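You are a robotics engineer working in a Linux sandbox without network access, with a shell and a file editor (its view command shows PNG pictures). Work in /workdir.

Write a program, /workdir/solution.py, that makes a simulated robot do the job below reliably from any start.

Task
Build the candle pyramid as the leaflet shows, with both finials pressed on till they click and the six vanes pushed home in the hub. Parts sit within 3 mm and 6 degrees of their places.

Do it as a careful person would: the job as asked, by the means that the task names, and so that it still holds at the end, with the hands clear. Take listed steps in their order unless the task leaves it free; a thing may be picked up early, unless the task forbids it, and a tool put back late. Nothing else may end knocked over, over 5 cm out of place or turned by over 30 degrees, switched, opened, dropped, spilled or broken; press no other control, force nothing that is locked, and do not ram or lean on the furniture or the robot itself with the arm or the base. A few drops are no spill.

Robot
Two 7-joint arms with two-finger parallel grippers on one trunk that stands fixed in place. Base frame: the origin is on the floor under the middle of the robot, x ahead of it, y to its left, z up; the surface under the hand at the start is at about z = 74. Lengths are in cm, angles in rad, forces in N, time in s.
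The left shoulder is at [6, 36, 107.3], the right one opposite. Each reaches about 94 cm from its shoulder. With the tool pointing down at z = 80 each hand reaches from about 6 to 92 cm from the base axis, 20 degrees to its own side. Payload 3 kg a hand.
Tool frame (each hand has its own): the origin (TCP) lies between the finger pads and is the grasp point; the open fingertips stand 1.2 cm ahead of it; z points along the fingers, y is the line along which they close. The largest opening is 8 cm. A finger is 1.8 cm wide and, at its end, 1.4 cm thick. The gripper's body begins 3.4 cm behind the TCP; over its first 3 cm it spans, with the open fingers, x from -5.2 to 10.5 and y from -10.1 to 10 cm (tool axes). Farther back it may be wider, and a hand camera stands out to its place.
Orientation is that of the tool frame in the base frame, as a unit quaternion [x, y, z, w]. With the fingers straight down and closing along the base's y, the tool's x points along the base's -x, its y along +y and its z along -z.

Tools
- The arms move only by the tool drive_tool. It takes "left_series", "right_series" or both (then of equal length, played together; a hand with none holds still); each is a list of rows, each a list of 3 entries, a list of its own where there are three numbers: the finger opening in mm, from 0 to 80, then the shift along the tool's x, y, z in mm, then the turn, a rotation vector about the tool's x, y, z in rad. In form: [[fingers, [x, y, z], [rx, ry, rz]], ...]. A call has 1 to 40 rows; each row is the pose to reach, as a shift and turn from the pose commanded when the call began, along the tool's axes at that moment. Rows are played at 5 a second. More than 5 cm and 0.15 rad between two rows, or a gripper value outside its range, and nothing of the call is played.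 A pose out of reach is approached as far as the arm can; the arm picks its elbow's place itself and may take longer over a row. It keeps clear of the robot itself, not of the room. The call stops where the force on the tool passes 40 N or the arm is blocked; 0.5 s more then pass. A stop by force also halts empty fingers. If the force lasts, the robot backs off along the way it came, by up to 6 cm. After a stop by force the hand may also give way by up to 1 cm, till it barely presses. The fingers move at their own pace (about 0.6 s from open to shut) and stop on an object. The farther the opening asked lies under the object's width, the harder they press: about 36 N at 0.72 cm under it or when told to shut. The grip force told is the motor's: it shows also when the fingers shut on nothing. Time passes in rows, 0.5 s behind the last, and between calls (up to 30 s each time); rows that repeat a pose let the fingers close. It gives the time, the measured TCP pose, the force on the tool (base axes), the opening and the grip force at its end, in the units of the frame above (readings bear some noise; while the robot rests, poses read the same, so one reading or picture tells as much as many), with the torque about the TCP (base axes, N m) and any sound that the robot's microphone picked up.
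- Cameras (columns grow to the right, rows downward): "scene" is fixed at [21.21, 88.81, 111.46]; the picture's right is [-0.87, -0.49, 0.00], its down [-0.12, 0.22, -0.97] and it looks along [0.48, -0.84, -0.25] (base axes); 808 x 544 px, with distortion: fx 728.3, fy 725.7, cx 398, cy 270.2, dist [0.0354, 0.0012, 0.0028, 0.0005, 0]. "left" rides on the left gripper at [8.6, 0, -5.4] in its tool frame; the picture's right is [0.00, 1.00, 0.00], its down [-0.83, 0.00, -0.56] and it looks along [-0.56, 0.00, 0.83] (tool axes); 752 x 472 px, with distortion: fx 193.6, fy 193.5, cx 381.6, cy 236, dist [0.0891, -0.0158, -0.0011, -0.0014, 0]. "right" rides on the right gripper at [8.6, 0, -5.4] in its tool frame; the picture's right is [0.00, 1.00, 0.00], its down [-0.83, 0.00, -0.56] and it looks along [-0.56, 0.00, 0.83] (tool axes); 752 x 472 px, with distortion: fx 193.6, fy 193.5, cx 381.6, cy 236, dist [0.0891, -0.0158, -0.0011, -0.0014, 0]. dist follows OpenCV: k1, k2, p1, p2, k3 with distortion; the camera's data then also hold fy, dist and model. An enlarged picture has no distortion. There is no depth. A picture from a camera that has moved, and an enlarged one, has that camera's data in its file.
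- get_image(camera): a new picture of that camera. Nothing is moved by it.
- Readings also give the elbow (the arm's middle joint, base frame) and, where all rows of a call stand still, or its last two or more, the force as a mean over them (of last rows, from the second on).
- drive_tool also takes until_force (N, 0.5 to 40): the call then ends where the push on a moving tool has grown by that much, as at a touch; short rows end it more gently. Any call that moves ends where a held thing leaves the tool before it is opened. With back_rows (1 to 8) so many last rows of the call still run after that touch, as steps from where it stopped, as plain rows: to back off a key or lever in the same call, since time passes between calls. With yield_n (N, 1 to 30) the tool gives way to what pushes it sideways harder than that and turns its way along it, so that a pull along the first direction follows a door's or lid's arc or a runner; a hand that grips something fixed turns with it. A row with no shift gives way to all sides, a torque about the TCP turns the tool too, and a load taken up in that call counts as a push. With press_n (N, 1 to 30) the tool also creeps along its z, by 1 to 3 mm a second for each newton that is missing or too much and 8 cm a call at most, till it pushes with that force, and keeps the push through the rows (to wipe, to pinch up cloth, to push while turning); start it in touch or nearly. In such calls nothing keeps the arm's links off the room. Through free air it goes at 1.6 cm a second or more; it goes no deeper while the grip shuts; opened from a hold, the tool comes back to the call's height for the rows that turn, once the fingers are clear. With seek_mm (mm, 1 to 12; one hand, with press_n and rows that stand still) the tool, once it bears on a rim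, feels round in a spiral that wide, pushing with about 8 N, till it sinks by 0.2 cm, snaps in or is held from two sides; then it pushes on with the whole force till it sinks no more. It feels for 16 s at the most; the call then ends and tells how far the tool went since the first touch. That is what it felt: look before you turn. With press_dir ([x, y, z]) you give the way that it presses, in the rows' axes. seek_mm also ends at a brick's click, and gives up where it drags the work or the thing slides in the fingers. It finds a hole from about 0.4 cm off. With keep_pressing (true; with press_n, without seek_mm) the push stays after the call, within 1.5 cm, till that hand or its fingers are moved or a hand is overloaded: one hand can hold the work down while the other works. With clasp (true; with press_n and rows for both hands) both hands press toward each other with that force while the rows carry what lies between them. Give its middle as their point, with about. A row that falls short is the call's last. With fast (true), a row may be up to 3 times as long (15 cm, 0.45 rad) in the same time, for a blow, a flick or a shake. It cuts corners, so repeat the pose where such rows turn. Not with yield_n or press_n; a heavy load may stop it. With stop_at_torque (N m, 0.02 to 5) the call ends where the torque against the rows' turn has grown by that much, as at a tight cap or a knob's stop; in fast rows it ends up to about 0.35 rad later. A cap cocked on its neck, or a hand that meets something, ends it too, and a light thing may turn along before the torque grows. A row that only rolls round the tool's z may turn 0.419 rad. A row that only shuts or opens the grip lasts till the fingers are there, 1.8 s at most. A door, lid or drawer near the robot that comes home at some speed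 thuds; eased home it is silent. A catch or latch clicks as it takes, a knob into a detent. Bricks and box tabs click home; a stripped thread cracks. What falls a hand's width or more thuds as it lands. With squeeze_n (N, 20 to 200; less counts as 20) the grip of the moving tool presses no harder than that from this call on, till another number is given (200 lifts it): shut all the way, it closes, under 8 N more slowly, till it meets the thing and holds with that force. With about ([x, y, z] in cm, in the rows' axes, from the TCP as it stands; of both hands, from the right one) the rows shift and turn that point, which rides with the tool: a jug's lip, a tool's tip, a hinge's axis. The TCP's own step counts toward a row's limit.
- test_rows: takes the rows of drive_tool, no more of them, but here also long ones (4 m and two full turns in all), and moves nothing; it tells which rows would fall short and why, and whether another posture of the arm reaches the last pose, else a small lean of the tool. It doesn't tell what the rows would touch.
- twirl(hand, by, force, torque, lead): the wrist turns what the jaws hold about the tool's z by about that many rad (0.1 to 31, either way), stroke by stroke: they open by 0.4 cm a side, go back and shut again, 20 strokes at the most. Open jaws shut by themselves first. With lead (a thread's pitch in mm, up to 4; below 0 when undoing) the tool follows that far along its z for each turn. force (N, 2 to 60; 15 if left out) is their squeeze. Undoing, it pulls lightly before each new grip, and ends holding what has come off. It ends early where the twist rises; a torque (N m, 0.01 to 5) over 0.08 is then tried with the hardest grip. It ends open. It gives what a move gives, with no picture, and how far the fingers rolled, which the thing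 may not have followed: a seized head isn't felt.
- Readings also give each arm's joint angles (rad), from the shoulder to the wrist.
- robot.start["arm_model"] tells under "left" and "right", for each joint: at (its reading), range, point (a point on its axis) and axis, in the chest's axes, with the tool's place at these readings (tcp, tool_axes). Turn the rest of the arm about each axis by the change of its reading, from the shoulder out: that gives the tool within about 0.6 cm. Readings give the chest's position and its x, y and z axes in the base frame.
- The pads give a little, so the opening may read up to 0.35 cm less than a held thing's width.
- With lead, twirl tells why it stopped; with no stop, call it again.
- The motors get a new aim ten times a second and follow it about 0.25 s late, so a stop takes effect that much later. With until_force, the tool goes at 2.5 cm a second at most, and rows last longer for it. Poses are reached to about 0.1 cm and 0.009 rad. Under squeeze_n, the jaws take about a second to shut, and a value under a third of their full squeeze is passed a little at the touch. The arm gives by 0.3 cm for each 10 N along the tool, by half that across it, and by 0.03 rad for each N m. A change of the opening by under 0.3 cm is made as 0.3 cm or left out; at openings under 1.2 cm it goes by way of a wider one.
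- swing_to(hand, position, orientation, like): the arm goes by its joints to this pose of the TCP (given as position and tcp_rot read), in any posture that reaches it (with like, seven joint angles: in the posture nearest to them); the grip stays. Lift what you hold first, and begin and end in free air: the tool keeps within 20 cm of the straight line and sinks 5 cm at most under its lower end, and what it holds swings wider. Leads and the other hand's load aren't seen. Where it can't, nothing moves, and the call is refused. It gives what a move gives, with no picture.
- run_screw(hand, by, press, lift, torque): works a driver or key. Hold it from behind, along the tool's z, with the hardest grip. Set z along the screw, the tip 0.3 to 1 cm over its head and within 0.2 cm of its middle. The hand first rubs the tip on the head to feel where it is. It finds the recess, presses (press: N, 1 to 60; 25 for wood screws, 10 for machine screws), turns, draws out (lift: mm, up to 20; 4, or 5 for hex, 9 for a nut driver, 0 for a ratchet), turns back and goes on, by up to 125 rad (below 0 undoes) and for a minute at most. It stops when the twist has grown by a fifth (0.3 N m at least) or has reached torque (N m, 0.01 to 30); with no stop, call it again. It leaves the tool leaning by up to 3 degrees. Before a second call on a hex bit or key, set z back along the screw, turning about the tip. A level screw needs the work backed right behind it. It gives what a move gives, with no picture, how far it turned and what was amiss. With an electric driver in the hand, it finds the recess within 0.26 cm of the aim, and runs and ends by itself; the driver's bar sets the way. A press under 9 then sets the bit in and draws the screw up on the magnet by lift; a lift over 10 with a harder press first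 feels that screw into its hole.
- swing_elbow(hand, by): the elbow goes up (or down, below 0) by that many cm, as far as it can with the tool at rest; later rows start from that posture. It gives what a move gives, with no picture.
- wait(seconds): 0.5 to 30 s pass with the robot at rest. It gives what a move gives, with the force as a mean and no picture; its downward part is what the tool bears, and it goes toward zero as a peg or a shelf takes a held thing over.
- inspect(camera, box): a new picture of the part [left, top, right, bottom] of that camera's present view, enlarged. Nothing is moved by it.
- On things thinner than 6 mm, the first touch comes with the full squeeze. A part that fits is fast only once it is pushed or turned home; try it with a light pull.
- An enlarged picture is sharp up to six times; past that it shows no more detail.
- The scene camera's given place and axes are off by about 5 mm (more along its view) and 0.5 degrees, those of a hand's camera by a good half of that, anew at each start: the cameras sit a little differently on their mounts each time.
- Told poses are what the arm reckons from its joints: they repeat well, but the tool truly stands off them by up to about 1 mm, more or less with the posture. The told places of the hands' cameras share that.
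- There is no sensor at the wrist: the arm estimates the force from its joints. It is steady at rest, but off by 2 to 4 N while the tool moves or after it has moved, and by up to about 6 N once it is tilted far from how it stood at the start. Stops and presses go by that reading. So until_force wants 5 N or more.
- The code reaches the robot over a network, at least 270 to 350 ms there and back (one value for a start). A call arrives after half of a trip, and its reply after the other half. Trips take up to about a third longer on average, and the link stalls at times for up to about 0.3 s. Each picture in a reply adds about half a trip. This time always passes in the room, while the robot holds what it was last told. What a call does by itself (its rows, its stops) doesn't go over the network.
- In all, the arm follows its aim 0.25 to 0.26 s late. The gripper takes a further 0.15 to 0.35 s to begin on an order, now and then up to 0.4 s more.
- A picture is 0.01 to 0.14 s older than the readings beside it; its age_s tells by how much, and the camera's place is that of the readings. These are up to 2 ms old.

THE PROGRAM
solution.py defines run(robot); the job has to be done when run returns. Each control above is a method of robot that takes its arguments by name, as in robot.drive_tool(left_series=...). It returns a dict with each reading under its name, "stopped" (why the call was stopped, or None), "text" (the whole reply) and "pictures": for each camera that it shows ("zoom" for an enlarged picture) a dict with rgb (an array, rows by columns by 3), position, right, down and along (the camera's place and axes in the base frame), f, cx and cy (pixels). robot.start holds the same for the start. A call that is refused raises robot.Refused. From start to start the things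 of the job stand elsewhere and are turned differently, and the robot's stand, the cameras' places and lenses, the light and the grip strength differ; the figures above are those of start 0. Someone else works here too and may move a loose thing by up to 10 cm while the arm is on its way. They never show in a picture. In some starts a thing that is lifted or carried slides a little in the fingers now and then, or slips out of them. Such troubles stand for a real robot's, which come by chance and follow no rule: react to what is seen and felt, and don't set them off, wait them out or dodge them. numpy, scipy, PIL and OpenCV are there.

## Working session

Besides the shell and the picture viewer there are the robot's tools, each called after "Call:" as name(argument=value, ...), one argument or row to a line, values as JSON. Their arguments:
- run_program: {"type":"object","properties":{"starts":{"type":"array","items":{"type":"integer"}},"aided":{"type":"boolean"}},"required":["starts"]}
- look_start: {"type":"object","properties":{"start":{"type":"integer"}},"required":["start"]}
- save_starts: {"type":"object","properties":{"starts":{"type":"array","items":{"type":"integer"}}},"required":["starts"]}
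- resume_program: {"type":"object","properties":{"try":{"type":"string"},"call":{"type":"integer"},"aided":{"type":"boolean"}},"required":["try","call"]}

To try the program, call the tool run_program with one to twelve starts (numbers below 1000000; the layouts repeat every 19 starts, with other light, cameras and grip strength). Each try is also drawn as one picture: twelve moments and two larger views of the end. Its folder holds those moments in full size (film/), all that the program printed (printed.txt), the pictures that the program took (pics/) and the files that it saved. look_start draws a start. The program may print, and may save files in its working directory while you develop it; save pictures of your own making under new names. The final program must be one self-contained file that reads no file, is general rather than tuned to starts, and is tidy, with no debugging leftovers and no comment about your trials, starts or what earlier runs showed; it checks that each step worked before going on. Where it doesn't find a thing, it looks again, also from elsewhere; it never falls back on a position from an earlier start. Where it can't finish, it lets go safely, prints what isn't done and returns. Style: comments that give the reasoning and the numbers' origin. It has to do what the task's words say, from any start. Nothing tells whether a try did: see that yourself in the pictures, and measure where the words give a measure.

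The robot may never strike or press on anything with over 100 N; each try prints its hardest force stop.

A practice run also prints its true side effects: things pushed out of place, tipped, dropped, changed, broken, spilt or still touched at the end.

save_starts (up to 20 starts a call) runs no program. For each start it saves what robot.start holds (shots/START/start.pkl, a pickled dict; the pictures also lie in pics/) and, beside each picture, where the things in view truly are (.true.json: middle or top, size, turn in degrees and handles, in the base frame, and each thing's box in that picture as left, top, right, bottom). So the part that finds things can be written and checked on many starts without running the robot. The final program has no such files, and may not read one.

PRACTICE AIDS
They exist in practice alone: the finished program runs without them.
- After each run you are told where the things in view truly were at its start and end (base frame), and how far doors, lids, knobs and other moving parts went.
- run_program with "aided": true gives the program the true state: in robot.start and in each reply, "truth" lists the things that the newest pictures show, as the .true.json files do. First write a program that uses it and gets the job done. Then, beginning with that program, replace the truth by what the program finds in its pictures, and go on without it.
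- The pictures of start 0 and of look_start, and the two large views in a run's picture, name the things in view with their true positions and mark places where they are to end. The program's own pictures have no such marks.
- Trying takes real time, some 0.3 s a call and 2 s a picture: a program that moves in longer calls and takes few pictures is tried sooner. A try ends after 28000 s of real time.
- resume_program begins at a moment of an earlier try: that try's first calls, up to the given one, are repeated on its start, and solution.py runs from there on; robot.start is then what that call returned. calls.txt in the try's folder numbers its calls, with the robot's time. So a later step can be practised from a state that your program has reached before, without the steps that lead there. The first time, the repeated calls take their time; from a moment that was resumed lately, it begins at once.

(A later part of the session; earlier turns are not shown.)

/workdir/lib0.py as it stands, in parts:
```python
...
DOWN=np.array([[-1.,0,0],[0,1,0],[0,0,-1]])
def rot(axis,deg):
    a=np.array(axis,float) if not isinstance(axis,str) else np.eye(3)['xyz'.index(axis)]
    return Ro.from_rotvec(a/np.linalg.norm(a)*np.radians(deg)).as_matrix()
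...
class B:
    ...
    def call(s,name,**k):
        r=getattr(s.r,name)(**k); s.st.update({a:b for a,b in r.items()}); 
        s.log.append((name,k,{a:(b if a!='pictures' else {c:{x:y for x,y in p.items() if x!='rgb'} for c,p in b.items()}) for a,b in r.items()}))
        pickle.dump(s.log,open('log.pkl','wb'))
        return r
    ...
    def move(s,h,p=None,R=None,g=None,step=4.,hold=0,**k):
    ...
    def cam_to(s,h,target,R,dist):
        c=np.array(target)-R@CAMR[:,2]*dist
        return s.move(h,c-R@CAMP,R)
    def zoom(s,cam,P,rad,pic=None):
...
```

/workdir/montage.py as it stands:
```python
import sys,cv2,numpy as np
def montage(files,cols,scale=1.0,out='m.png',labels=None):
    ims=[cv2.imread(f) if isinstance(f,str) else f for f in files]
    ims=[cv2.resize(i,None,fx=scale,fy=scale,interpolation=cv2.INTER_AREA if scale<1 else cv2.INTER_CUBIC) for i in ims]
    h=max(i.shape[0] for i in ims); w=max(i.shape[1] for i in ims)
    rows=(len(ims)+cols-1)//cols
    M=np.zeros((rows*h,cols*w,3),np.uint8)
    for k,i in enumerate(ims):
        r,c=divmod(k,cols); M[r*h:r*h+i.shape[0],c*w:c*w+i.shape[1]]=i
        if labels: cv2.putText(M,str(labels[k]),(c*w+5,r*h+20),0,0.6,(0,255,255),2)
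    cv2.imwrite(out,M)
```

View /workdir/tmp/a.png

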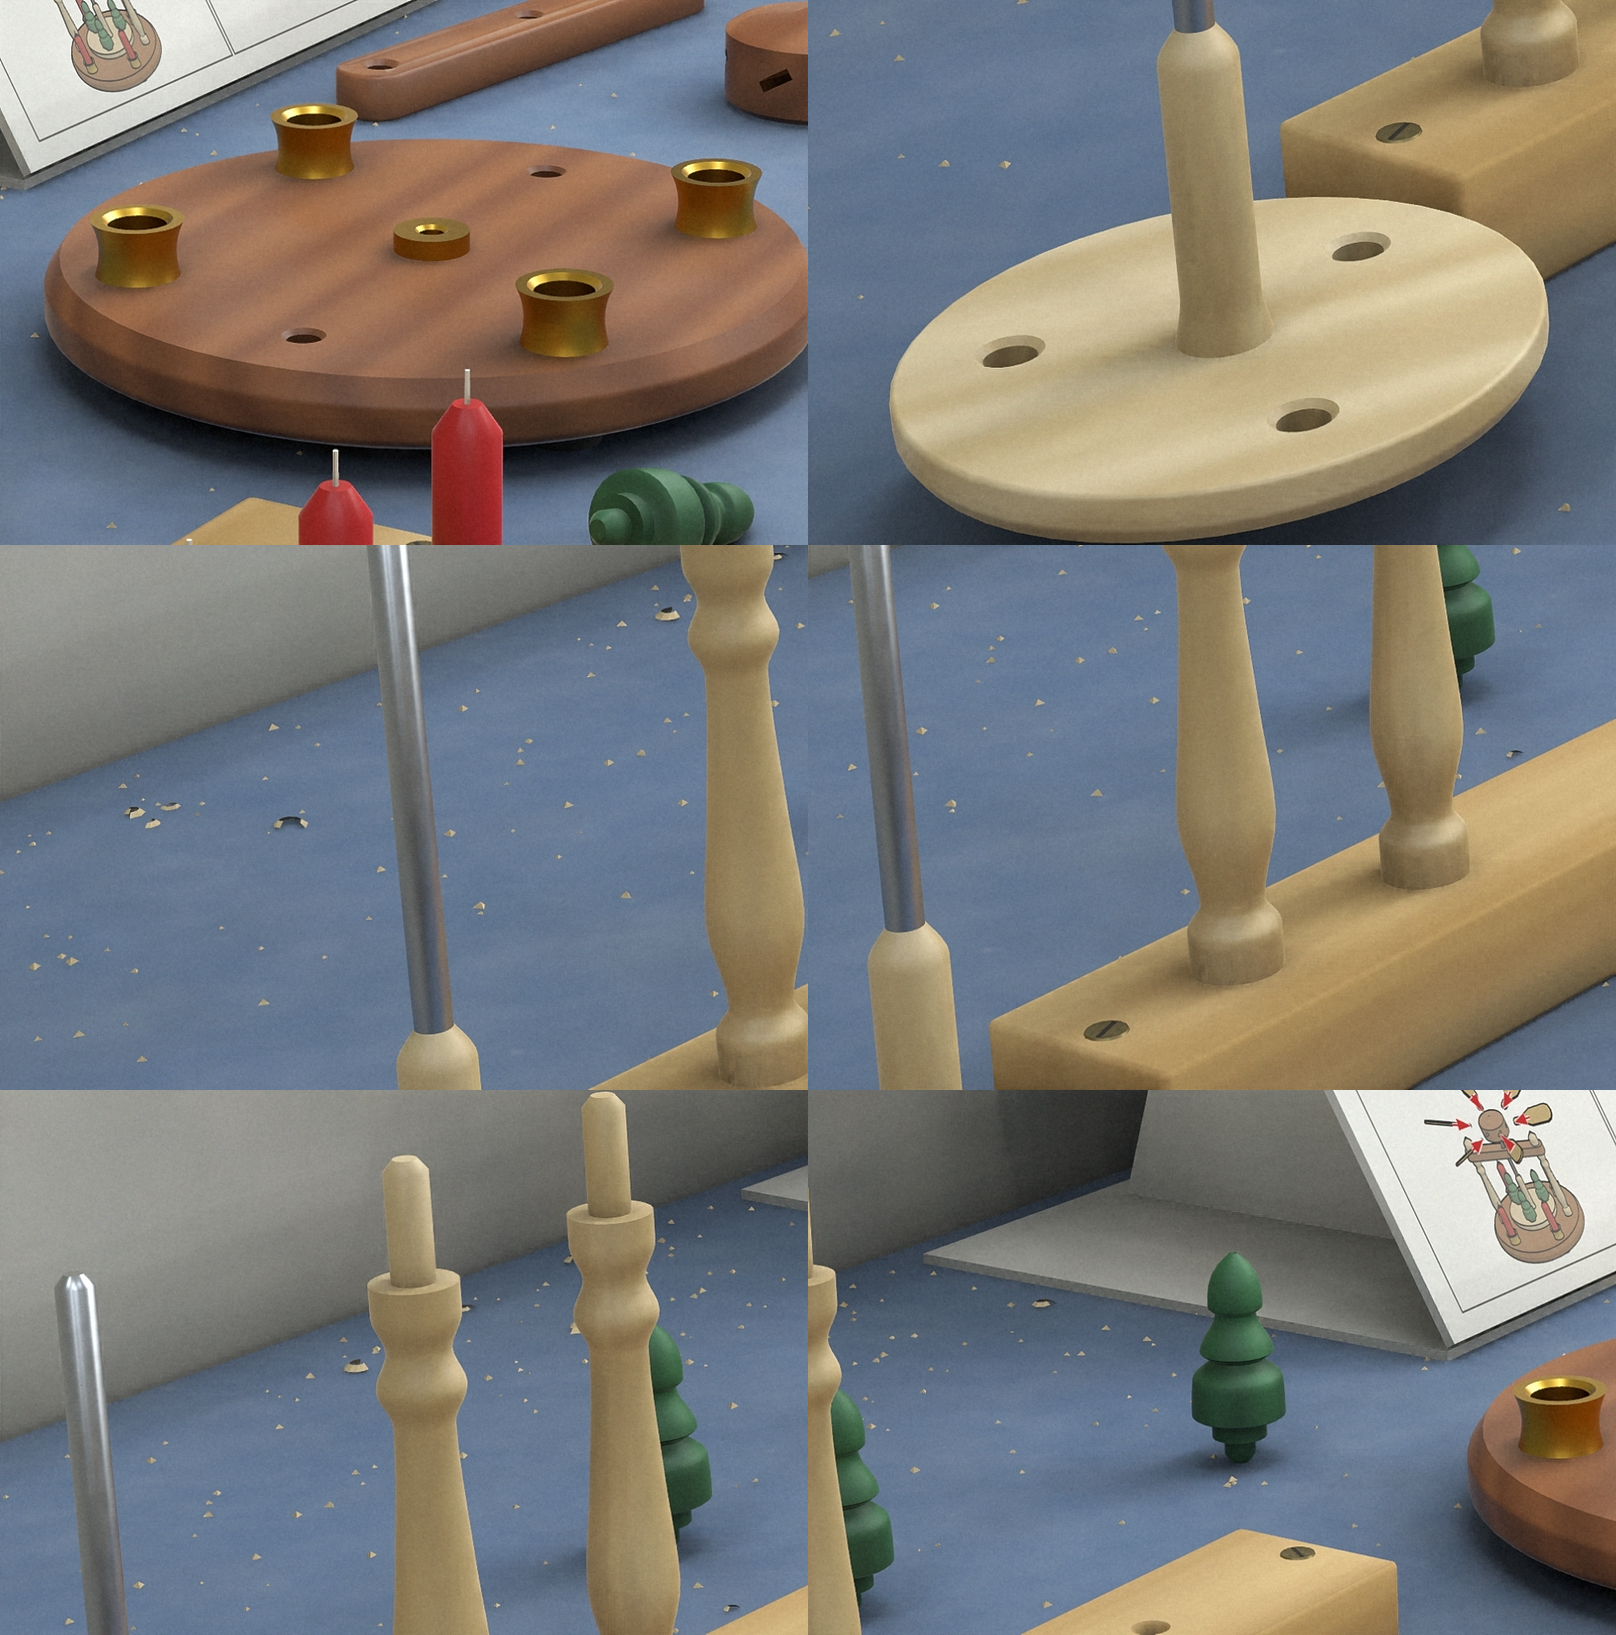

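View /workdir/tmp/b.png

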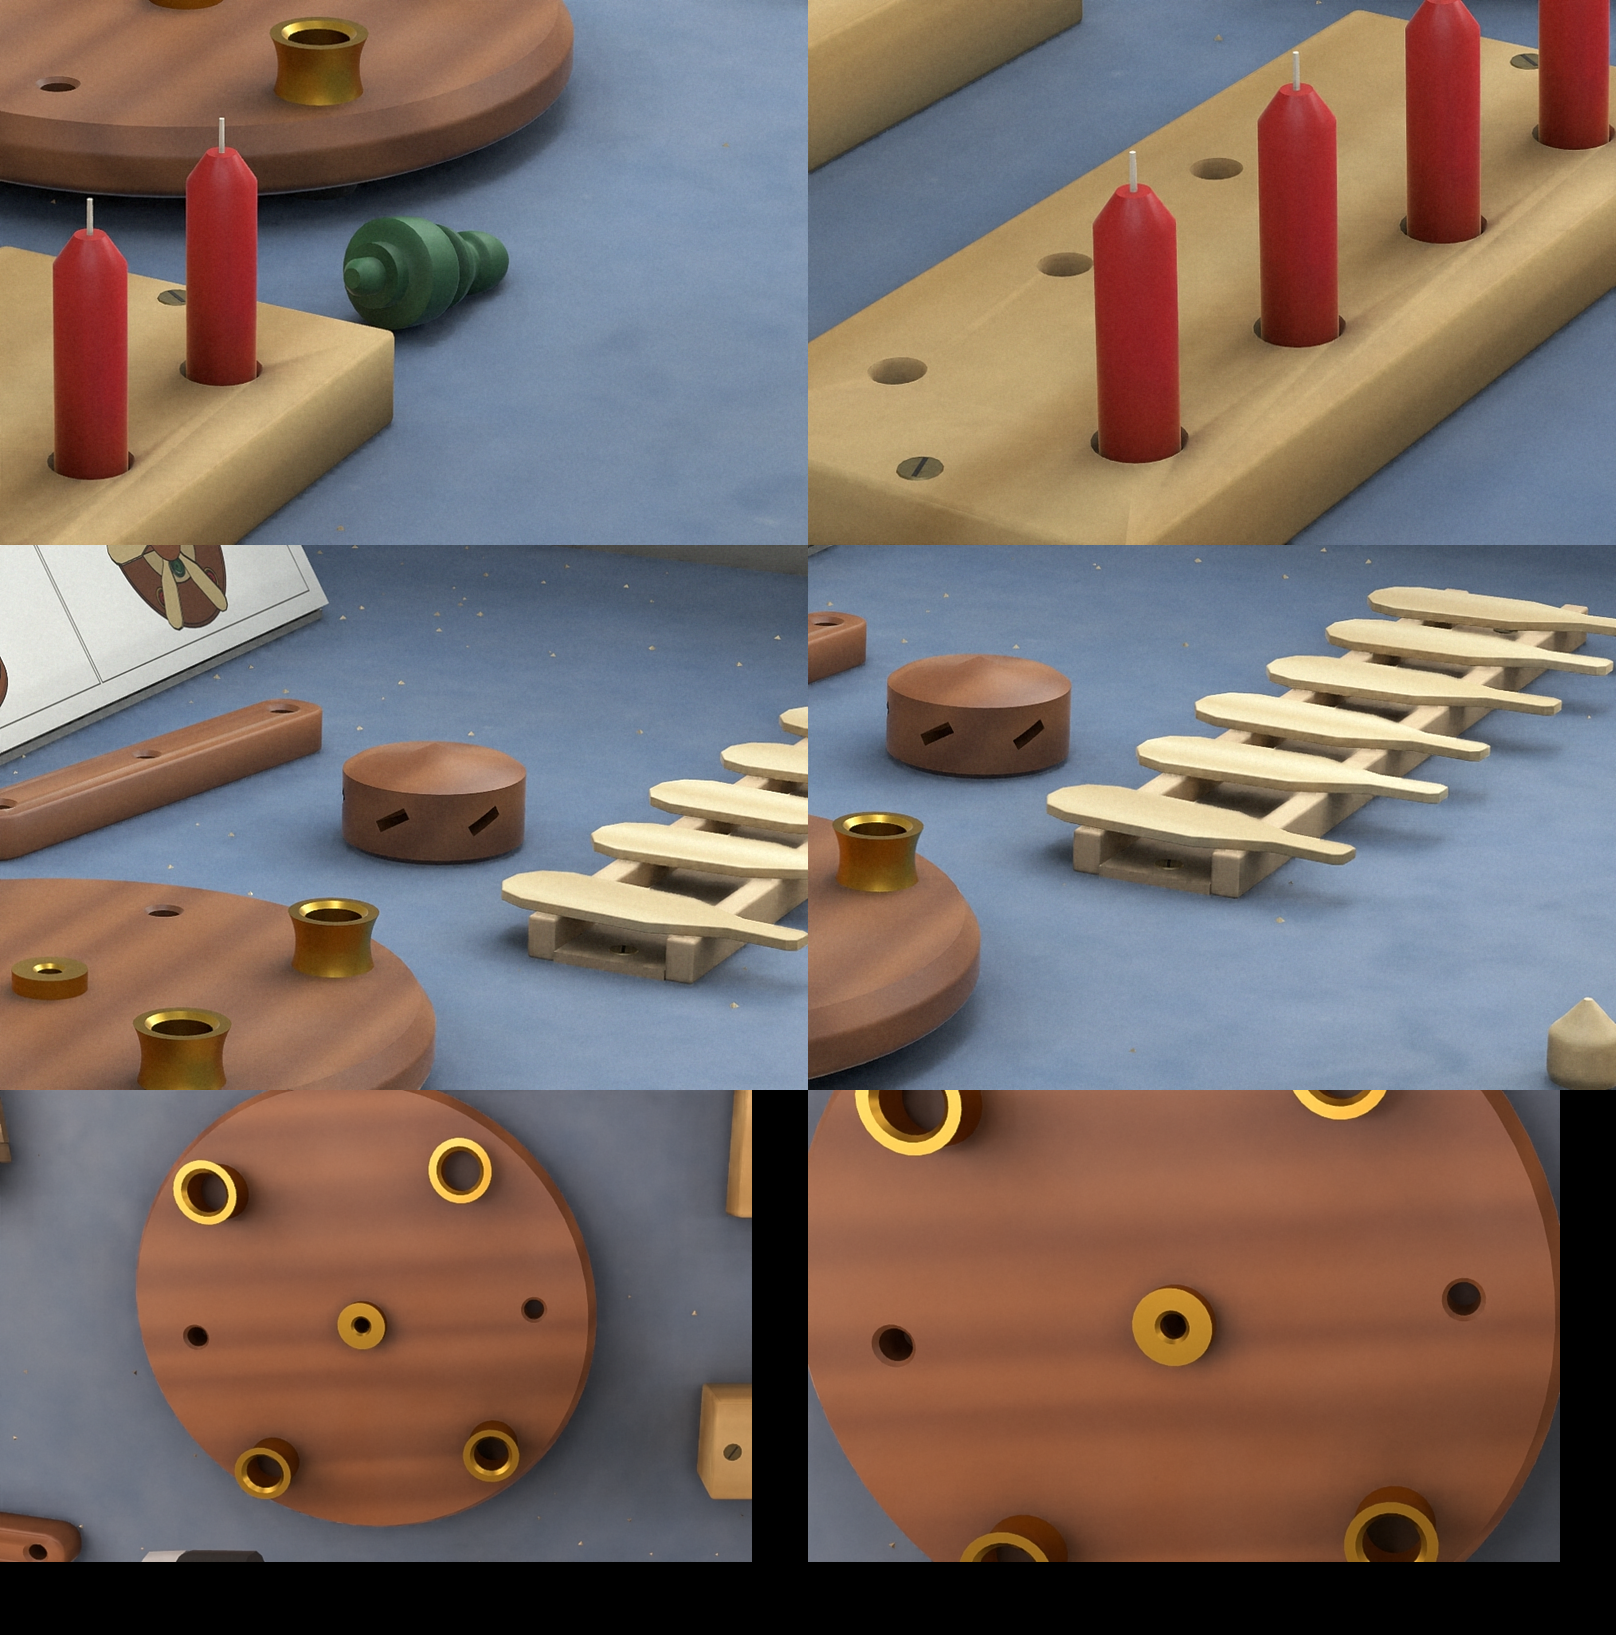

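View /workdir/tmp/c.png

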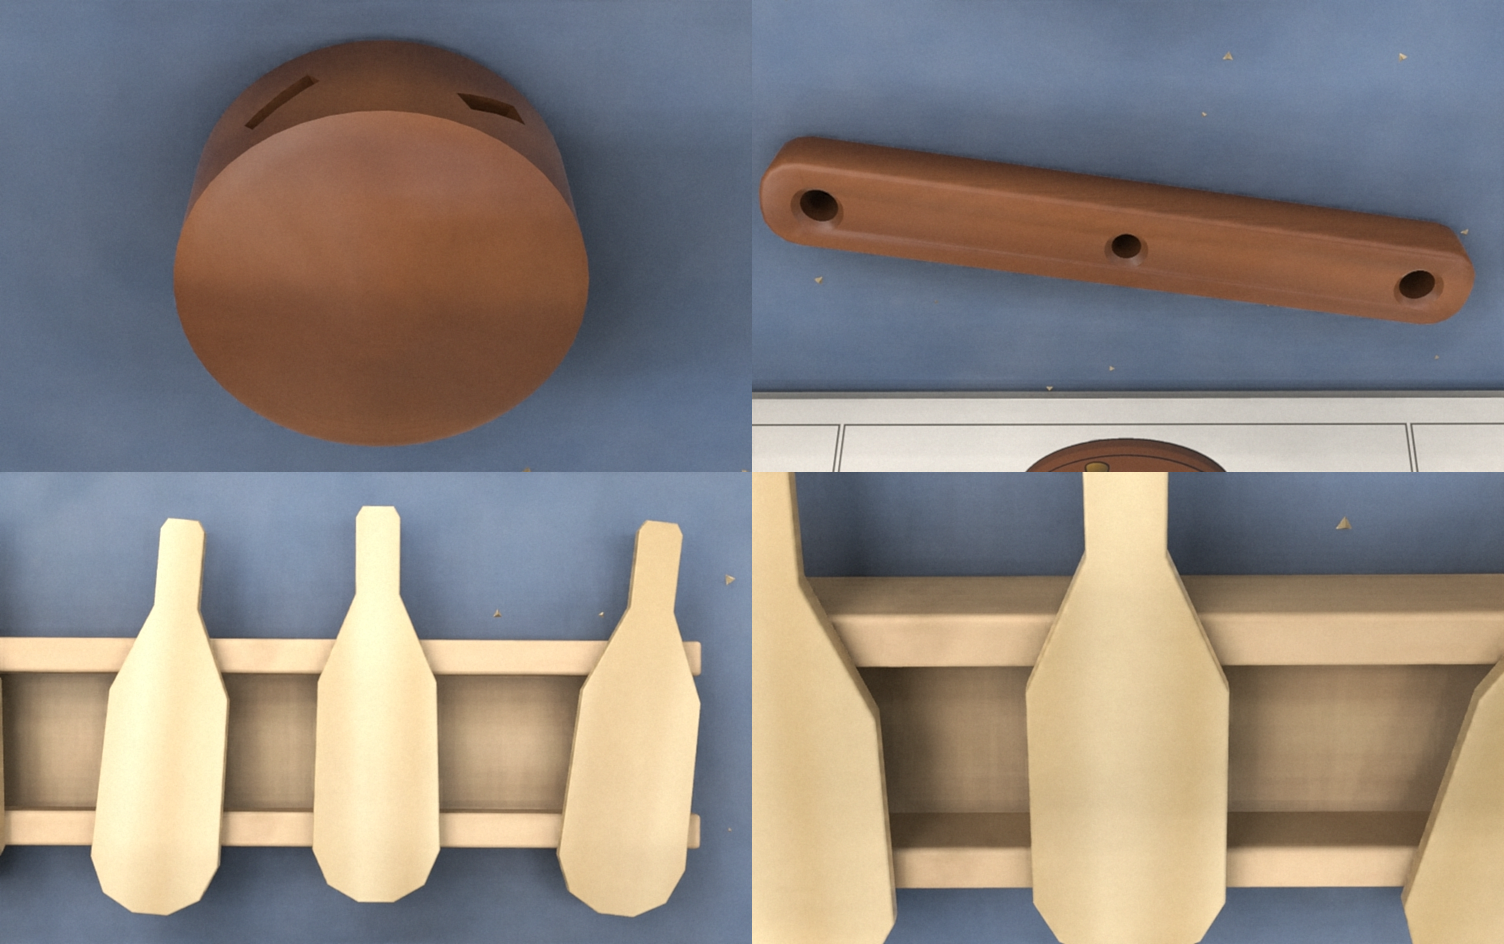

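```bash
cd /workdir
cat > e2.py <<'E'
def run(robot):
    b=B(robot)
    C=np.array([47.,4,76.5])
    r=robot.inspect(camera='left',box=[0,0,752,472]); print(r['text'],{k:v for k,v in r['pictures']['zoom'].items() if k!='rgb'})
    b.move('right',[40,-40,108],DOWN)
    for h,s in (('left',1),('right',-1)):
        b.move(h,[50,s*10,100],DOWN)
        for az,tilt,d in [(0,0,24),(0,0,32),(40,0,24),(80,0,24),(-40,0,24),(-80,0,26),(0,25,26),(0,-12,26),(50,25,26),(-50,25,26)]:
            R=rot('z',az)@rot('y',tilt)@DOWN
            r=b.cam_to(h,C,R,d)
            r=b.call('wait',seconds=.5)
            z=b.zoom(h,C,9.5)
            print(h,az,tilt,r[h+'_position'],r[h+'_joint angles'],r[h+'_ft_force'])
        b.move(h,[50,s*10,100],DOWN)
        b.move(h,[40,s*40,108],DOWN)
    # look at the left hand with the right camera, from three sides
    b.move('left',[52,15,102],DOWN)
    Rr=rot('z',90)@rot('y',-56)@DOWN
    for az in (0,90,180):
        b.move('left',[52,15,102],rot('z',-az)@DOWN,g=40)
        if az==0:
            b.cam_to('right',[52,15,108],Rr,40)
        b.call('wait',seconds=.5)
        b.zoom('right',[52,15,110],13)
        b.zoom('right',[52,15,105],4)
    b.move('left',[52,15,102],DOWN,g=40)
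    for g in (80,24,0):
        b.move('left',g=g,hold=5)
        b.call('inspect',camera='left',box=[230,200,530,390])
E
cat lib0.py e2.py > solution.py
```

```text
(no output)
```

Call:
run_program(
  starts=[8],
)

```text
start 8: the program ran to its end; ended at 140 s after 89 calls; force stops 0; side effects: none; picture: runs/004_start8/film.png
truly, at the start (base frame, cm): candle pyramid base middle [47.1, 4.1, 75.9], turned -120.0 degrees; pyramid turntable middle [85.2, 15.0, 82.3], turned -19.0 degrees; little green tree middle [71.5, 16.8, 76.8], turned -43.0 degrees; little green tree middle [82.5, 24.1, 76.8], turned -95.0 degrees; little green tree middle [52.1, 24.4, 76.8], turned -121.0 degrees; red candle middle [56.4, 38.0, 77.7], turned -90.0 degrees; red candle middle [56.4, 33.0, 77.7], turned -90.0 degrees; red candle middle [56.4, 28.0, 77.7], turned -90.0 degrees; red candle middle [56.4, 23.0, 77.7], turned -90.0 degrees; pale pyramid post middle [73.5, 35.0, 82.5], turned -90.0 degrees; pale pyramid post middle [73.5, 40.0, 82.5], turned -90.0 degrees; pyramid crossbar middle [79.3, -2.0, 74.7], turned -97.0 degrees; fan hub middle [68.6, -17.9, 75.2], turned -67.0 degrees; fan vane middle [58.9, -12.9, 75.4], turned -4.0 degrees; fan vane middle [58.3, -18.0, 75.4], turned 0.0 degrees; fan vane middle [58.6, -22.9, 75.4], turned -3.0 degrees
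truly, at the end (base frame, cm): candle pyramid base middle [47.1, 4.1, 75.9], turned -120.0 degrees; pyramid turntable middle [85.2, 15.0, 82.3], turned -19.0 degrees; little green tree middle [71.5, 16.8, 76.8], turned -43.0 degrees; little green tree middle [82.5, 24.1, 76.8], turned -95.0 degrees; little green tree middle [52.1, 24.4, 76.8], turned -121.0 degrees; red candle middle [56.4, 38.0, 77.7], turned -90.0 degrees; red candle middle [56.4, 33.0, 77.7], turned -90.0 degrees; red candle middle [56.4, 28.0, 77.7], turned -90.0 degrees; red candle middle [56.4, 23.0, 77.7], turned -90.0 degrees; pale pyramid post middle [73.5, 35.0, 82.5], turned -90.0 degrees; pale pyramid post middle [73.5, 40.0, 82.5], turned -90.0 degrees; pyramid crossbar middle [79.3, -2.0, 74.7], turned -97.0 degrees; fan hub middle [68.6, -17.9, 75.2], turned -67.0 degrees; fan vane middle [58.9, -12.9, 75.4], turned -4.0 degrees; fan vane middle [58.3, -18.0, 75.4], turned 0.0 degrees; fan vane middle [58.6, -22.9, 75.4], turned -3.0 degrees
n {'position': array([ 45.82,  16.21, 104.65]), 'right': array([0.001, 1.   , 0.001]), 'down': array([ 0.828, -0.001,  0.561]), 'along': array([ 0.561, -0.   , -0.828]), 'f': 208.2, 'cx': 379.7, 'cy': 233.5, 'age_s': 0.041}
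left 0 0 [42.04, 3.97, 90.97] [0.473, 0.073, 0.251, 2.454, -0.031, 0.616, 0.749] [0.2, 1.0, -0.9]
left 0 0 [37.64, 4.01, 97.55] [0.506, -0.159, 0.286, 2.515, 0.063, 0.78, 0.744] [0.0, 0.1, -0.9]
left 40 0 [43.18, 0.88, 90.9] [0.476, 0.15, 0.276, 2.354, -0.066, 0.642, 1.503] [0.1, -0.1, -0.4]
left 80 0 [46.2, -0.81, 90.97] [1.002, 0.234, -0.262, 2.231, 0.101, 0.693, 2.063] [0.6, 0.3, -1.0]
left -40 0 [43.22, 7.07, 90.95] [0.768, 0.045, -0.106, 2.489, 0.003, 0.607, -0.035] [0.6, 0.7, -0.5]
left -80 0 [45.92, 10.01, 92.64] [0.695, 0.021, -0.117, 2.464, 0.005, 0.656, -0.819] [-0.9, -0.9, -0.8]
left 0 25 [48.37, 3.94, 93.58] [0.766, 0.33, -0.208, 1.958, 0.305, 1.255, 0.398] [-0.5, 1.2, -1.0]
left 0 -12 [37.77, 3.98, 90.99] [0.939, -0.038, -0.152, 2.644, -0.401, 0.412, 1.148] [0.3, -1.3, -0.6]
left 50 25 [47.91, 5.01, 93.63] [0.764, 0.169, -0.244, 2.234, 0.611, 0.925, 0.979] [0.2, -0.5, 0.0]
left -50 25 [47.85, 2.99, 93.6] [0.813, 0.367, -0.127, 1.892, -0.038, 1.318, -0.175] [0.8, 2.2, -1.7]
right 0 0 [42.12, 3.98, 90.87] [0.401, 0.232, 0.433, 2.258, -0.159, 0.674, 0.948] [-0.5, 0.3, -0.2]
right 0 0 [37.65, 3.96, 97.58] [0.41, 0.016, 0.492, 2.318, -0.012, 0.81, 0.909] [-0.5, -0.8, -1.6]
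right 40 0 [43.21, 0.93, 90.93] [0.323, 0.197, 0.454, 2.304, -0.136, 0.668, 0.178] [0.2, 0.0, 1.2]
right 80 0 [46.19, -0.86, 90.97] [0.208, 0.225, 0.508, 2.274, -0.175, 0.674, -0.553] [-0.3, -1.4, 0.5]
right -40 0 [43.19, 7.15, 90.95] [0.606, 0.295, 0.257, 2.142, -0.112, 0.717, 1.632] [-0.2, -1.7, 0.4]
right -80 0 [45.99, 9.94, 92.58] [1.354, 0.41, -0.529, 1.974, 0.272, 0.829, 2.07] [-1.0, -2.2, -0.8]
right 0 25 [48.38, 3.98, 93.68] [0.894, 0.461, -0.251, 1.766, 0.384, 1.309, 0.478] [0.3, -1.5, 0.0]
right 0 -12 [37.76, 4.01, 90.97] [1.244, 0.119, -0.325, 2.438, -0.286, 0.483, 1.169] [-0.5, -0.8, 0.2]
right 50 25 [47.85, 4.97, 93.59] [0.976, 0.527, -0.227, 1.648, 0.066, 1.41, -0.14] [-0.2, -0.7, -1.3]
right -50 25 [47.88, 2.98, 93.65] [0.995, 0.293, -0.365, 2.075, 0.684, 0.949, 1.065] [-0.4, -0.4, -0.6]
STOP stopped in row 6 (right hand): the arm was blocked (forearm on something outside); the commanded pose is now the measured one
STOP stopped in row 3 (right hand): the arm was blocked (forearm on something outside); the commanded pose is now the measured one
```

```bash
cd /workdir; ls runs/004_start8/pics | grep png | tr '\n' ' '; python3 -c "
from montage import *
import glob
f=sorted(glob.glob('runs/004_start8/pics/*zoom*.png'))
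print(len(f))
montage(f[21:30],3,0.7,'tmp/a.png')
"
```

```text
000_left.png 000_right.png 000_scene.png 001_zoom.png 007_zoom.png 010_zoom.png 014_zoom.png 018_zoom.png 022_zoom.png 025_zoom.png 029_zoom.png 033_zoom.png 036_zoom.png 040_zoom.png 048_zoom.png 051_zoom.png 055_zoom.png 059_zoom.png 063_zoom.png 066_zoom.png 070_zoom.png 074_zoom.png 077_zoom.png 081_zoom.png 090_zoom.png 091_zoom.png 095_zoom.png 096_zoom.png 100_zoom.png 101_zoom.png 105_zoom.png 107_zoom.png 110_zoom.png 30
```

View /workdir/tmp/a.png

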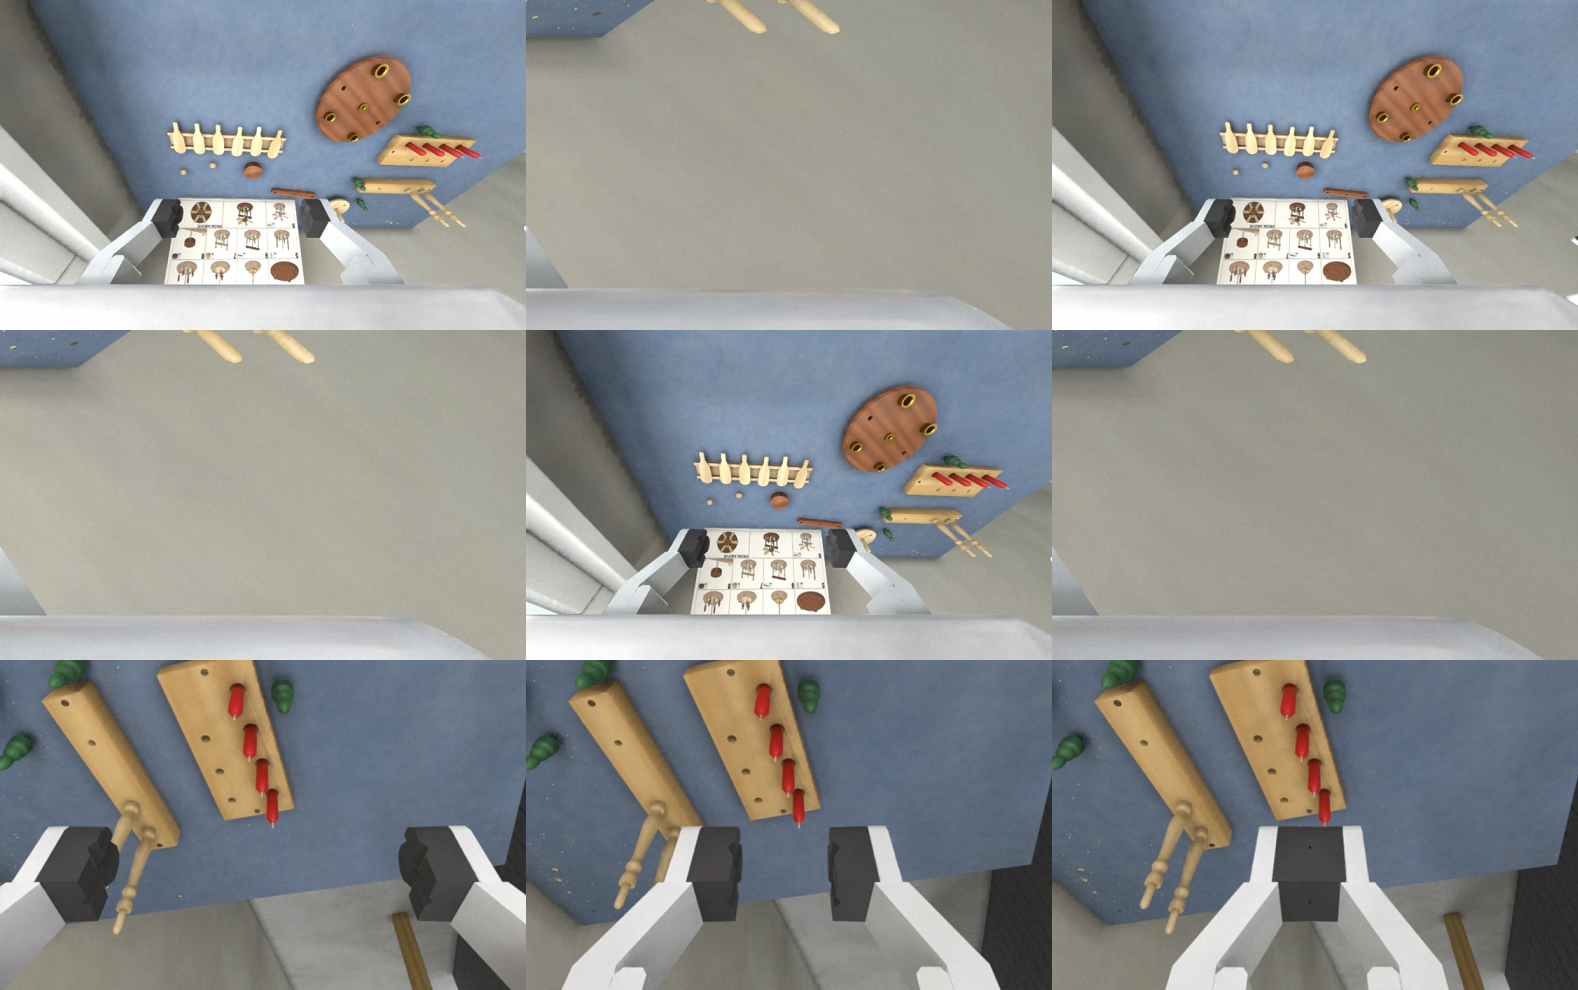

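View /workdir/runs/004_start8/film.png

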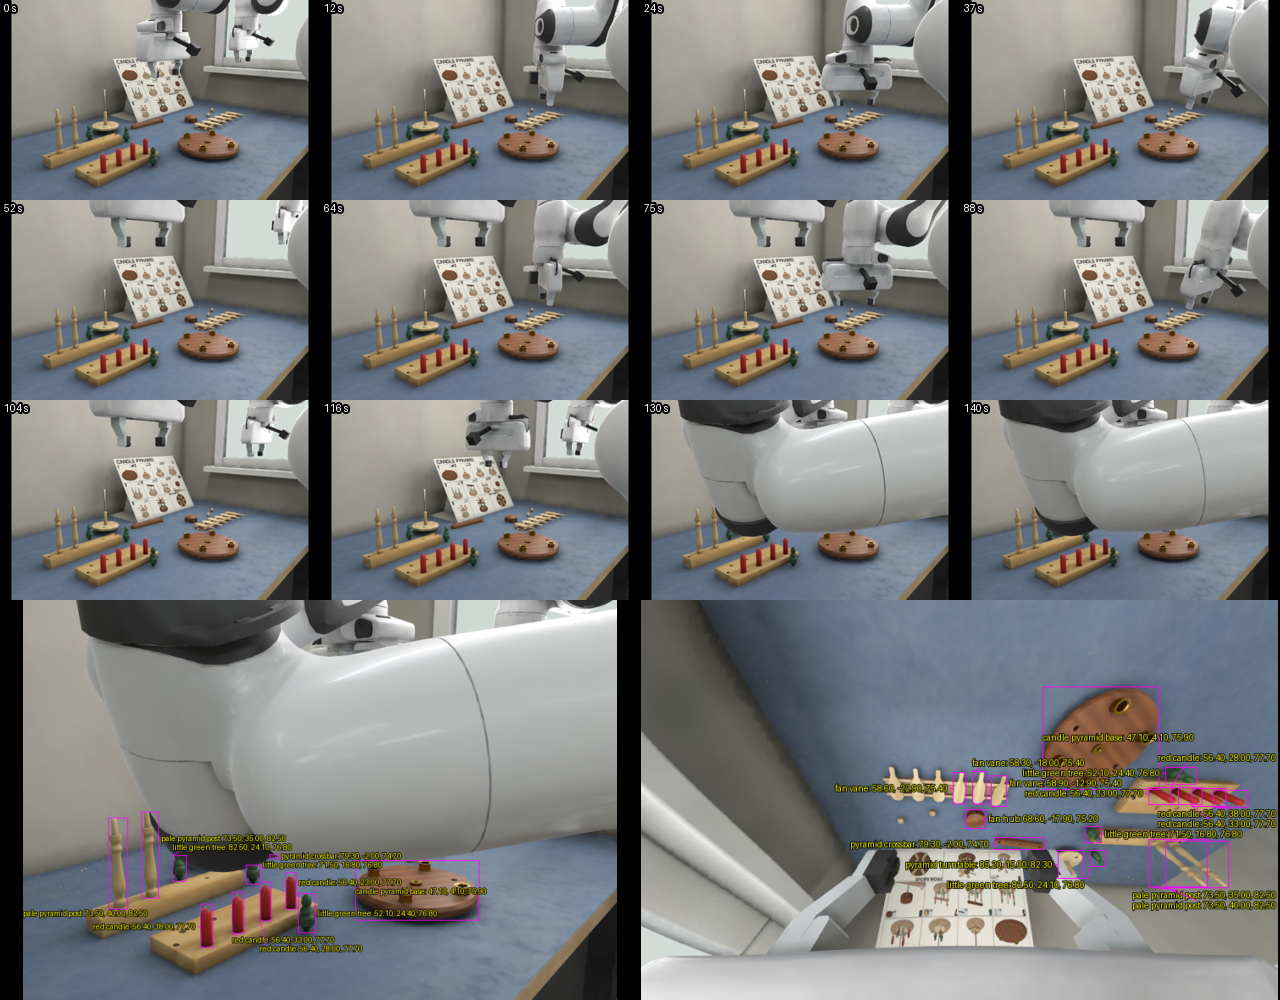

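```bash
cd /workdir
python3 - <<'E'
import pickle,numpy as np
np.set_printoptions(precision=2,suppress=True,linewidth=200)
L=pickle.load(open('runs/004_start8/log.pkl','rb'))
for n,k,r in L:
    if n=='drive_tool':
        h='left' if 'left_series' in k else 'right'
        print(h[0],len(k[h+'_series']),r['time'],np.array(r[h+'_position']),np.array(r[h+'_joint angles']),np.array(r[h+'_elbow']),[l[:150] for l in r['text'].split('\n') if not l.startswith(('left_','right_','chest','time','left joints','right joints'))])
E
```

```text
r 5 2.2 [ 39.97 -39.99 107.9 ] [-0.02 -0.67 -0.09  2.67 -0.05  1.14 -0.07] [ -7.11 -36.41 137.19] []
l 2 3.5 [ 50.01  10.02 100.06] [ 0.38 -0.02  0.15  2.29  0.    0.87  0.53] [ 12.38  32.09 139.09] []
l 4 5.3 [42.01  3.93 90.95] [ 0.47  0.07  0.25  2.45 -0.03  0.62  0.75] [ 14.2   29.48 138.2 ] []
l 2 8.4 [37.64  4.   97.48] [ 0.51 -0.16  0.29  2.52  0.06  0.78  0.74] [  7.29  32.61 139.8 ] []
l 6 12.2 [43.17  0.86 90.88] [ 0.48  0.15  0.28  2.35 -0.07  0.64  1.51] [ 16.2   28.21 137.31] []
l 6 16.2 [46.23 -0.79 90.99] [ 1.    0.23 -0.26  2.23  0.1   0.69  2.06] [ 15.89  24.4  136.2 ] []
l 17 22.3 [43.25  7.14 90.9 ] [ 0.77  0.05 -0.11  2.49  0.    0.61 -0.04] [ 13.59  29.9  138.5 ] []
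l 6 26.2 [45.94 10.   92.66] [ 0.69  0.02 -0.12  2.46  0.01  0.66 -0.82] [ 13.4   31.11 138.71] []
l 12 31.4 [48.38  3.93 93.57] [ 0.77  0.33 -0.21  1.96  0.3   1.26  0.4 ] [ 20.11  24.79 134.62] []
l 5 35.4 [37.76  3.96 91.01] [ 0.94 -0.04 -0.15  2.64 -0.41  0.41  1.15] [ 11.1   31.21 139.19] []
l 9 39.9 [47.89  4.96 93.65] [ 0.76  0.17 -0.24  2.23  0.61  0.93  0.98] [ 16.91  28.3  137.09] []
l 14 45.4 [47.87  3.   93.62] [ 0.81  0.37 -0.13  1.89 -0.04  1.32 -0.17] [ 19.8   22.99 133.92] []
l 8 49.7 [ 49.96   9.96 100.01] [ 0.76 -0.02 -0.23  2.29 -0.    0.88  0.54] [ 12.61  32.2  139.1 ] []
l 9 52.3 [ 40.01  39.97 108.  ] [ 0.44 -0.76 -0.49  2.65 -0.36  1.2   0.19] [ -7.19  46.49 135.3 ] []
r 9 54.9 [ 50.05  -9.99 100.07] [ 0.21 -0.02  0.33  2.29  0.01  0.88  0.53] [ 12.49 -31.9  139.  ] []
r 5 56.8 [42.13  4.   90.88] [ 0.4   0.23  0.43  2.26 -0.16  0.68  0.95] [ 18.09 -27.12 136.31] []
r 3 60.1 [37.64  3.96 97.59] [ 0.41  0.01  0.49  2.32 -0.01  0.81  0.91] [ 11.5  -29.41 138.8 ] []
r 6 64.0 [43.22  0.93 90.92] [ 0.32  0.2   0.46  2.3  -0.14  0.67  0.17] [ 17.58 -28.3  136.8 ] []
r 6 67.8 [46.17 -0.87 91.01] [ 0.21  0.23  0.51  2.27 -0.17  0.68 -0.56] [ 18.92 -29.2  136.49] []
r 17 73.9 [43.17  7.19 90.97] [ 0.61  0.29  0.26  2.14 -0.11  0.72  1.64] [ 18.62 -24.68 135.22] []
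r 6 77.8 [46.    9.92 92.59] [ 1.36  0.41 -0.53  1.97  0.28  0.83  2.07] [ 14.19 -18.21 133.42] []
r 12 82.9 [48.35  4.04 93.72] [ 0.89  0.46 -0.25  1.76  0.38  1.31  0.48] [ 20.89 -20.7  132.  ] []
r 5 86.6 [37.77  4.01 90.97] [ 1.25  0.12 -0.33  2.44 -0.29  0.48  1.18] [ 12.2  -25.98 137.81] []
r 9 91.1 [47.86  4.97 93.59] [ 0.98  0.53 -0.23  1.65  0.07  1.41 -0.14] [ 20.41 -18.11 130.5 ] []
r 14 96.6 [47.89  3.   93.66] [ 1.    0.29 -0.37  2.08  0.69  0.95  1.07] [ 17.38 -23.8  135.3 ] []
r 8 101.0 [ 50.   -10.03 100.  ] [ 0.96 -0.03 -0.43  2.29 -0.01  0.86  0.54] [ 12.59 -32.51 139.09] []
r 9 103.8 [ 45.11 -24.29 103.73] [ 0.8  -0.44 -0.49  2.57 -0.24  0.97  0.48] [  4.   -43.59 139.  ] ['the right forearm leant on something, up to 71 N', 'stops so far: 1', 'stopped in row 6 (right hand): the arm was blocked (forearm on something outside); the commanded pose is now the measured one']
l 8 107.0 [ 52.02  15.02 102.03] [ 0.72 -0.07 -0.29  2.28 -0.02  0.93  0.44] [ 11.9  33.9 139.3] ['stops so far: 1']
l 1 109.3 [ 51.94  14.95 101.92] [ 0.72 -0.07 -0.29  2.29 -0.03  0.92  0.45] [ 11.9   33.99 139.39] ['stops so far: 1']
r 14 110.5 [ 45.52 -23.79 104.21] [ 0.81 -0.46 -0.51  2.58 -0.24  0.93  0.41] [  3.79 -44.19 138.81] ['the right forearm leant on something, up to 13 N', 'stops so far: 2', 'stopped in row 3 (right hand): the arm was blocked (forearm on something outside); the commanded pose is now the measured one']
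l 13 116.4 [ 52.    14.96 101.98] [ 0.74 -0.07 -0.3   2.28 -0.03  0.92 -1.12] [ 11.9   33.99 139.39] ['the right forearm leant on something, up to 10 N', 'stops so far: 2']
l 13 122.3 [ 52.04  15.01 101.95] [ 0.75 -0.07 -0.32  2.29 -0.02  0.92 -2.7 ] [ 12.02  34.01 139.29] ['the right forearm leant on something, up to 8 N', 'stops so far: 2']
l 25 130.5 [ 51.82  14.88 101.99] [ 2.3  -1.73 -1.15  2.16 -1.47  2.01 -3.65] [ 32.82  54.59 105.79] ['left hand out of reach, approached as far as the arm can: row 15 (row 15: joint 2, 7 at its end (1 is at the shoulder); short by 0.2 cm and 0.07 rad)', 'the right forearm leant on something, up to 18 N', 'stops so far: 2']
l 6 132.9 [ 51.79  14.9  101.99] [ 2.3  -1.72 -1.15  2.16 -1.46  2.01 -3.64] [ 32.82  54.59 105.79] ['the right forearm leant on something, up to 7 N', 'stops so far: 2']
l 6 135.9 [ 51.82  14.87 102.04] [ 2.3  -1.72 -1.15  2.16 -1.46  2.   -3.64] [ 32.8  54.6 105.9] ['the right forearm leant on something, up to 6 N', 'stops so far: 2']
l 6 138.8 [ 51.81  14.89 102.04] [ 2.3  -1.72 -1.15  2.16 -1.46  2.   -3.64] [ 32.8  54.6 105.9] ['the right forearm leant on something, up to 6 N', 'stops so far: 2']
```

```bash
cd /workdir; cat > kin0.py <<'E'
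import numpy as np
from scipy.spatial.transform import Rotation as Ro
def rv(w): return Ro.from_rotvec(w).as_matrix()
def fk(am,q,chest=np.array([0,0,107.3])):
    R=np.eye(3); t=np.zeros(3); pts=[]; ax=[]
    for i in range(7):
        a=np.array(am['axis'][i]); a=a/np.linalg.norm(a); p=np.array(am['point'][i])
        pts.append(R@p+t+chest); ax.append(R@a)
        Ri=rv(a*(q[i]-am['at'][i])); t=t+R@(p-Ri@p); R=R@Ri
    return R@np.array(am['tcp'])+t+chest, R@np.array(am['tool_axes']).T, np.array(pts), np.array(ax)
E
python3 - <<'E'
import pickle,numpy as np
from kin0 import *
np.set_printoptions(precision=3,suppress=True,linewidth=200)
L=pickle.load(open('runs/004_start8/log.pkl','rb'))
S=pickle.load(open('shots/8/start.pkl','rb'))
for h in ('left','right'):
    p,R,pts,ax=fk(S['arm_model'][h],np.zeros(7)); print(h,p,'\n',R,'\n',pts,'\n',ax)
for i,(n,k,r) in enumerate(L[:70]):
    if n=='inspect' and L[i-1][0]=='wait':
        h=k['camera']; s=L[i-1][2]; d=L[i-2][2]; c=r['pictures']['zoom']
        R=Ro.from_quat(s[h+'_tcp_rot']).as_matrix(); p=np.array(s[h+'_position'])
        pf,Rf,_,_=fk(S['arm_model'][h],s[h+'_joint angles'])
        Rc=np.stack([c['right'],c['down'],c['along']],1)
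        print(h[0],R.T@(c['position']-p),Rf.T@(c['position']-pf),pf-p,p-d[h+'_position'],Ro.from_matrix(Rf.T@Rc).as_rotvec(),c['f'])
E
```

```text
left [ -2.791  35.998 198.   ] 
 [[ 1. -0.  0.]
 [ 0.  1. -0.]
 [-0.  0.  1.]] 
 [[  6.     36.    107.3  ]
 [  6.     36.    107.3  ]
 [  5.999  35.998 138.9  ]
 [ 14.254  35.997 138.905]
 [  6.009  36.002 177.301]
 [  6.009  36.002 177.301]
 [ -2.79   35.999 188.   ]] 
 [[ 0.  0. -1.]
 [ 0.  1.  0.]
 [ 0. -0. -1.]
 [-0.  1.  0.]
 [-0.  0. -1.]
 [-0.  1.  0.]
 [-0.  0. -1.]]
right [ -2.801 -36.003 197.994] 
 [[ 1.  0.  0.]
 [-0.  1. -0.]
 [-0.  0.  1.]] 
 [[  6.    -36.    107.3  ]
 [  6.    -36.    107.3  ]
 [  6.001 -36.003 138.899]
 [ 14.251 -36.    138.896]
 [  6.005 -36.002 177.291]
 [  6.005 -36.002 177.291]
 [ -2.802 -36.006 187.994]] 
 [[ 0.  0.  1.]
 [ 0.  1.  0.]
 [ 0. -0.  1.]
 [ 0.  1.  0.]
 [ 0. -0.  1.]
 [ 0.  1.  0.]
 [ 0. -0.  1.]]
l [ 8.68  -0.017 -5.4  ] [ 8.69  -0.005 -5.373] [0.014 0.003 0.033] [0.03 0.04 0.02] [-0.467 -0.467  1.522] 604.4
l [ 8.69  -0.027 -5.4  ] [ 8.705 -0.02  -5.391] [0.018 0.012 0.013] [0.   0.01 0.07] [-0.467 -0.467  1.522] 799.7
l [ 8.677  0.004 -5.404] [ 8.775  0.028 -5.375] [0.087 0.046 0.027] [0.01 0.02 0.02] [-0.468 -0.467  1.523] 600.5
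l [ 8.653  0.063 -5.392] [ 8.717  0.05  -5.432] [-0.022  0.078 -0.026] [-0.03 -0.02 -0.02] [-0.467 -0.468  1.522] 604.4
l [ 8.656 -0.014 -5.405] [ 8.687 -0.031 -5.354] [ 0.027 -0.017  0.053] [-0.03 -0.07  0.05] [-0.466 -0.467  1.52 ] 604.4
l [ 8.593 -0.035 -5.37 ] [ 8.654 -0.065 -5.361] [ 0.035 -0.061  0.018] [-0.02  0.01 -0.02] [-0.466 -0.468  1.52 ] 654.7
l [ 8.66  -0.015 -5.366] [ 8.665 -0.003 -5.315] [ 0.05  -0.023  0.059] [-0.01  0.01  0.01] [-0.467 -0.465  1.52 ] 650.1
l [ 8.686  0.001 -5.432] [ 8.694 -0.103 -5.488] [ 0.012  0.127 -0.073] [ 0.01  0.02 -0.02] [-0.466 -0.471  1.521] 650.1
l [ 8.628  0.039 -5.377] [ 8.639  0.024 -5.371] [-0.005  0.013 -0.003] [ 0.02  0.05 -0.02] [-0.468 -0.467  1.521] 650.1
l [ 8.612 -0.068 -5.377] [ 8.623  0.013 -5.424] [-0.105 -0.046 -0.061] [-0.02 -0.01 -0.02] [-0.47  -0.467  1.519] 650.1
r [ 8.547  0.014 -5.461] [ 8.596  0.044 -5.446] [ 0.041 -0.017  0.006] [-0.01 -0.02 -0.01] [-0.468 -0.467  1.522] 600.5
r [ 8.579  0.07  -5.477] [ 8.58   0.065 -5.493] [-0.006  0.008 -0.028] [ 0.01  0.   -0.01] [-0.468 -0.467  1.522] 792.9
r [ 8.571 -0.004 -5.458] [ 8.595  0.023 -5.465] [ 0.046 -0.016 -0.005] [-0.01  0.    0.01] [-0.467 -0.467  1.52 ] 600.5
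r [ 8.568 -0.048 -5.443] [ 8.578 -0.04  -5.421] [0.007 0.015 0.031] [ 0.02  0.01 -0.04] [-0.469 -0.467  1.521] 604.4
r [ 8.602  0.08  -5.454] [ 8.579  0.066 -5.469] [-0.007  0.015 -0.002] [ 0.02 -0.04 -0.02] [-0.466 -0.467  1.521] 604.4
r [ 8.619  0.035 -5.424] [ 8.634  0.029 -5.411] [ 0.03  -0.014  0.02 ] [-0.01  0.02 -0.01] [-0.467 -0.469  1.521] 654.7
r [ 8.604  0.02  -5.459] [ 8.594 -0.003 -5.522] [-0.024  0.02  -0.046] [ 0.03 -0.06 -0.04] [-0.468 -0.468  1.521] 654.7
r [ 8.582  0.02  -5.443] [ 8.595  0.07  -5.504] [ 0.024 -0.06  -0.06 ] [-0.01  0.    0.  ] [-0.469 -0.466  1.52 ] 654.7
r [ 8.563  0.001 -5.523] [ 8.565  0.038 -5.504] [ 0.038 -0.05   0.001] [-0.01  0.    0.  ] [-0.47  -0.467  1.52 ] 650.1
r [ 8.654  0.041 -5.507] [ 8.625  0.019 -5.438] [0.034 0.029 0.072] [-0.01 -0.02 -0.01] [-0.467 -0.468  1.521] 654.7
```

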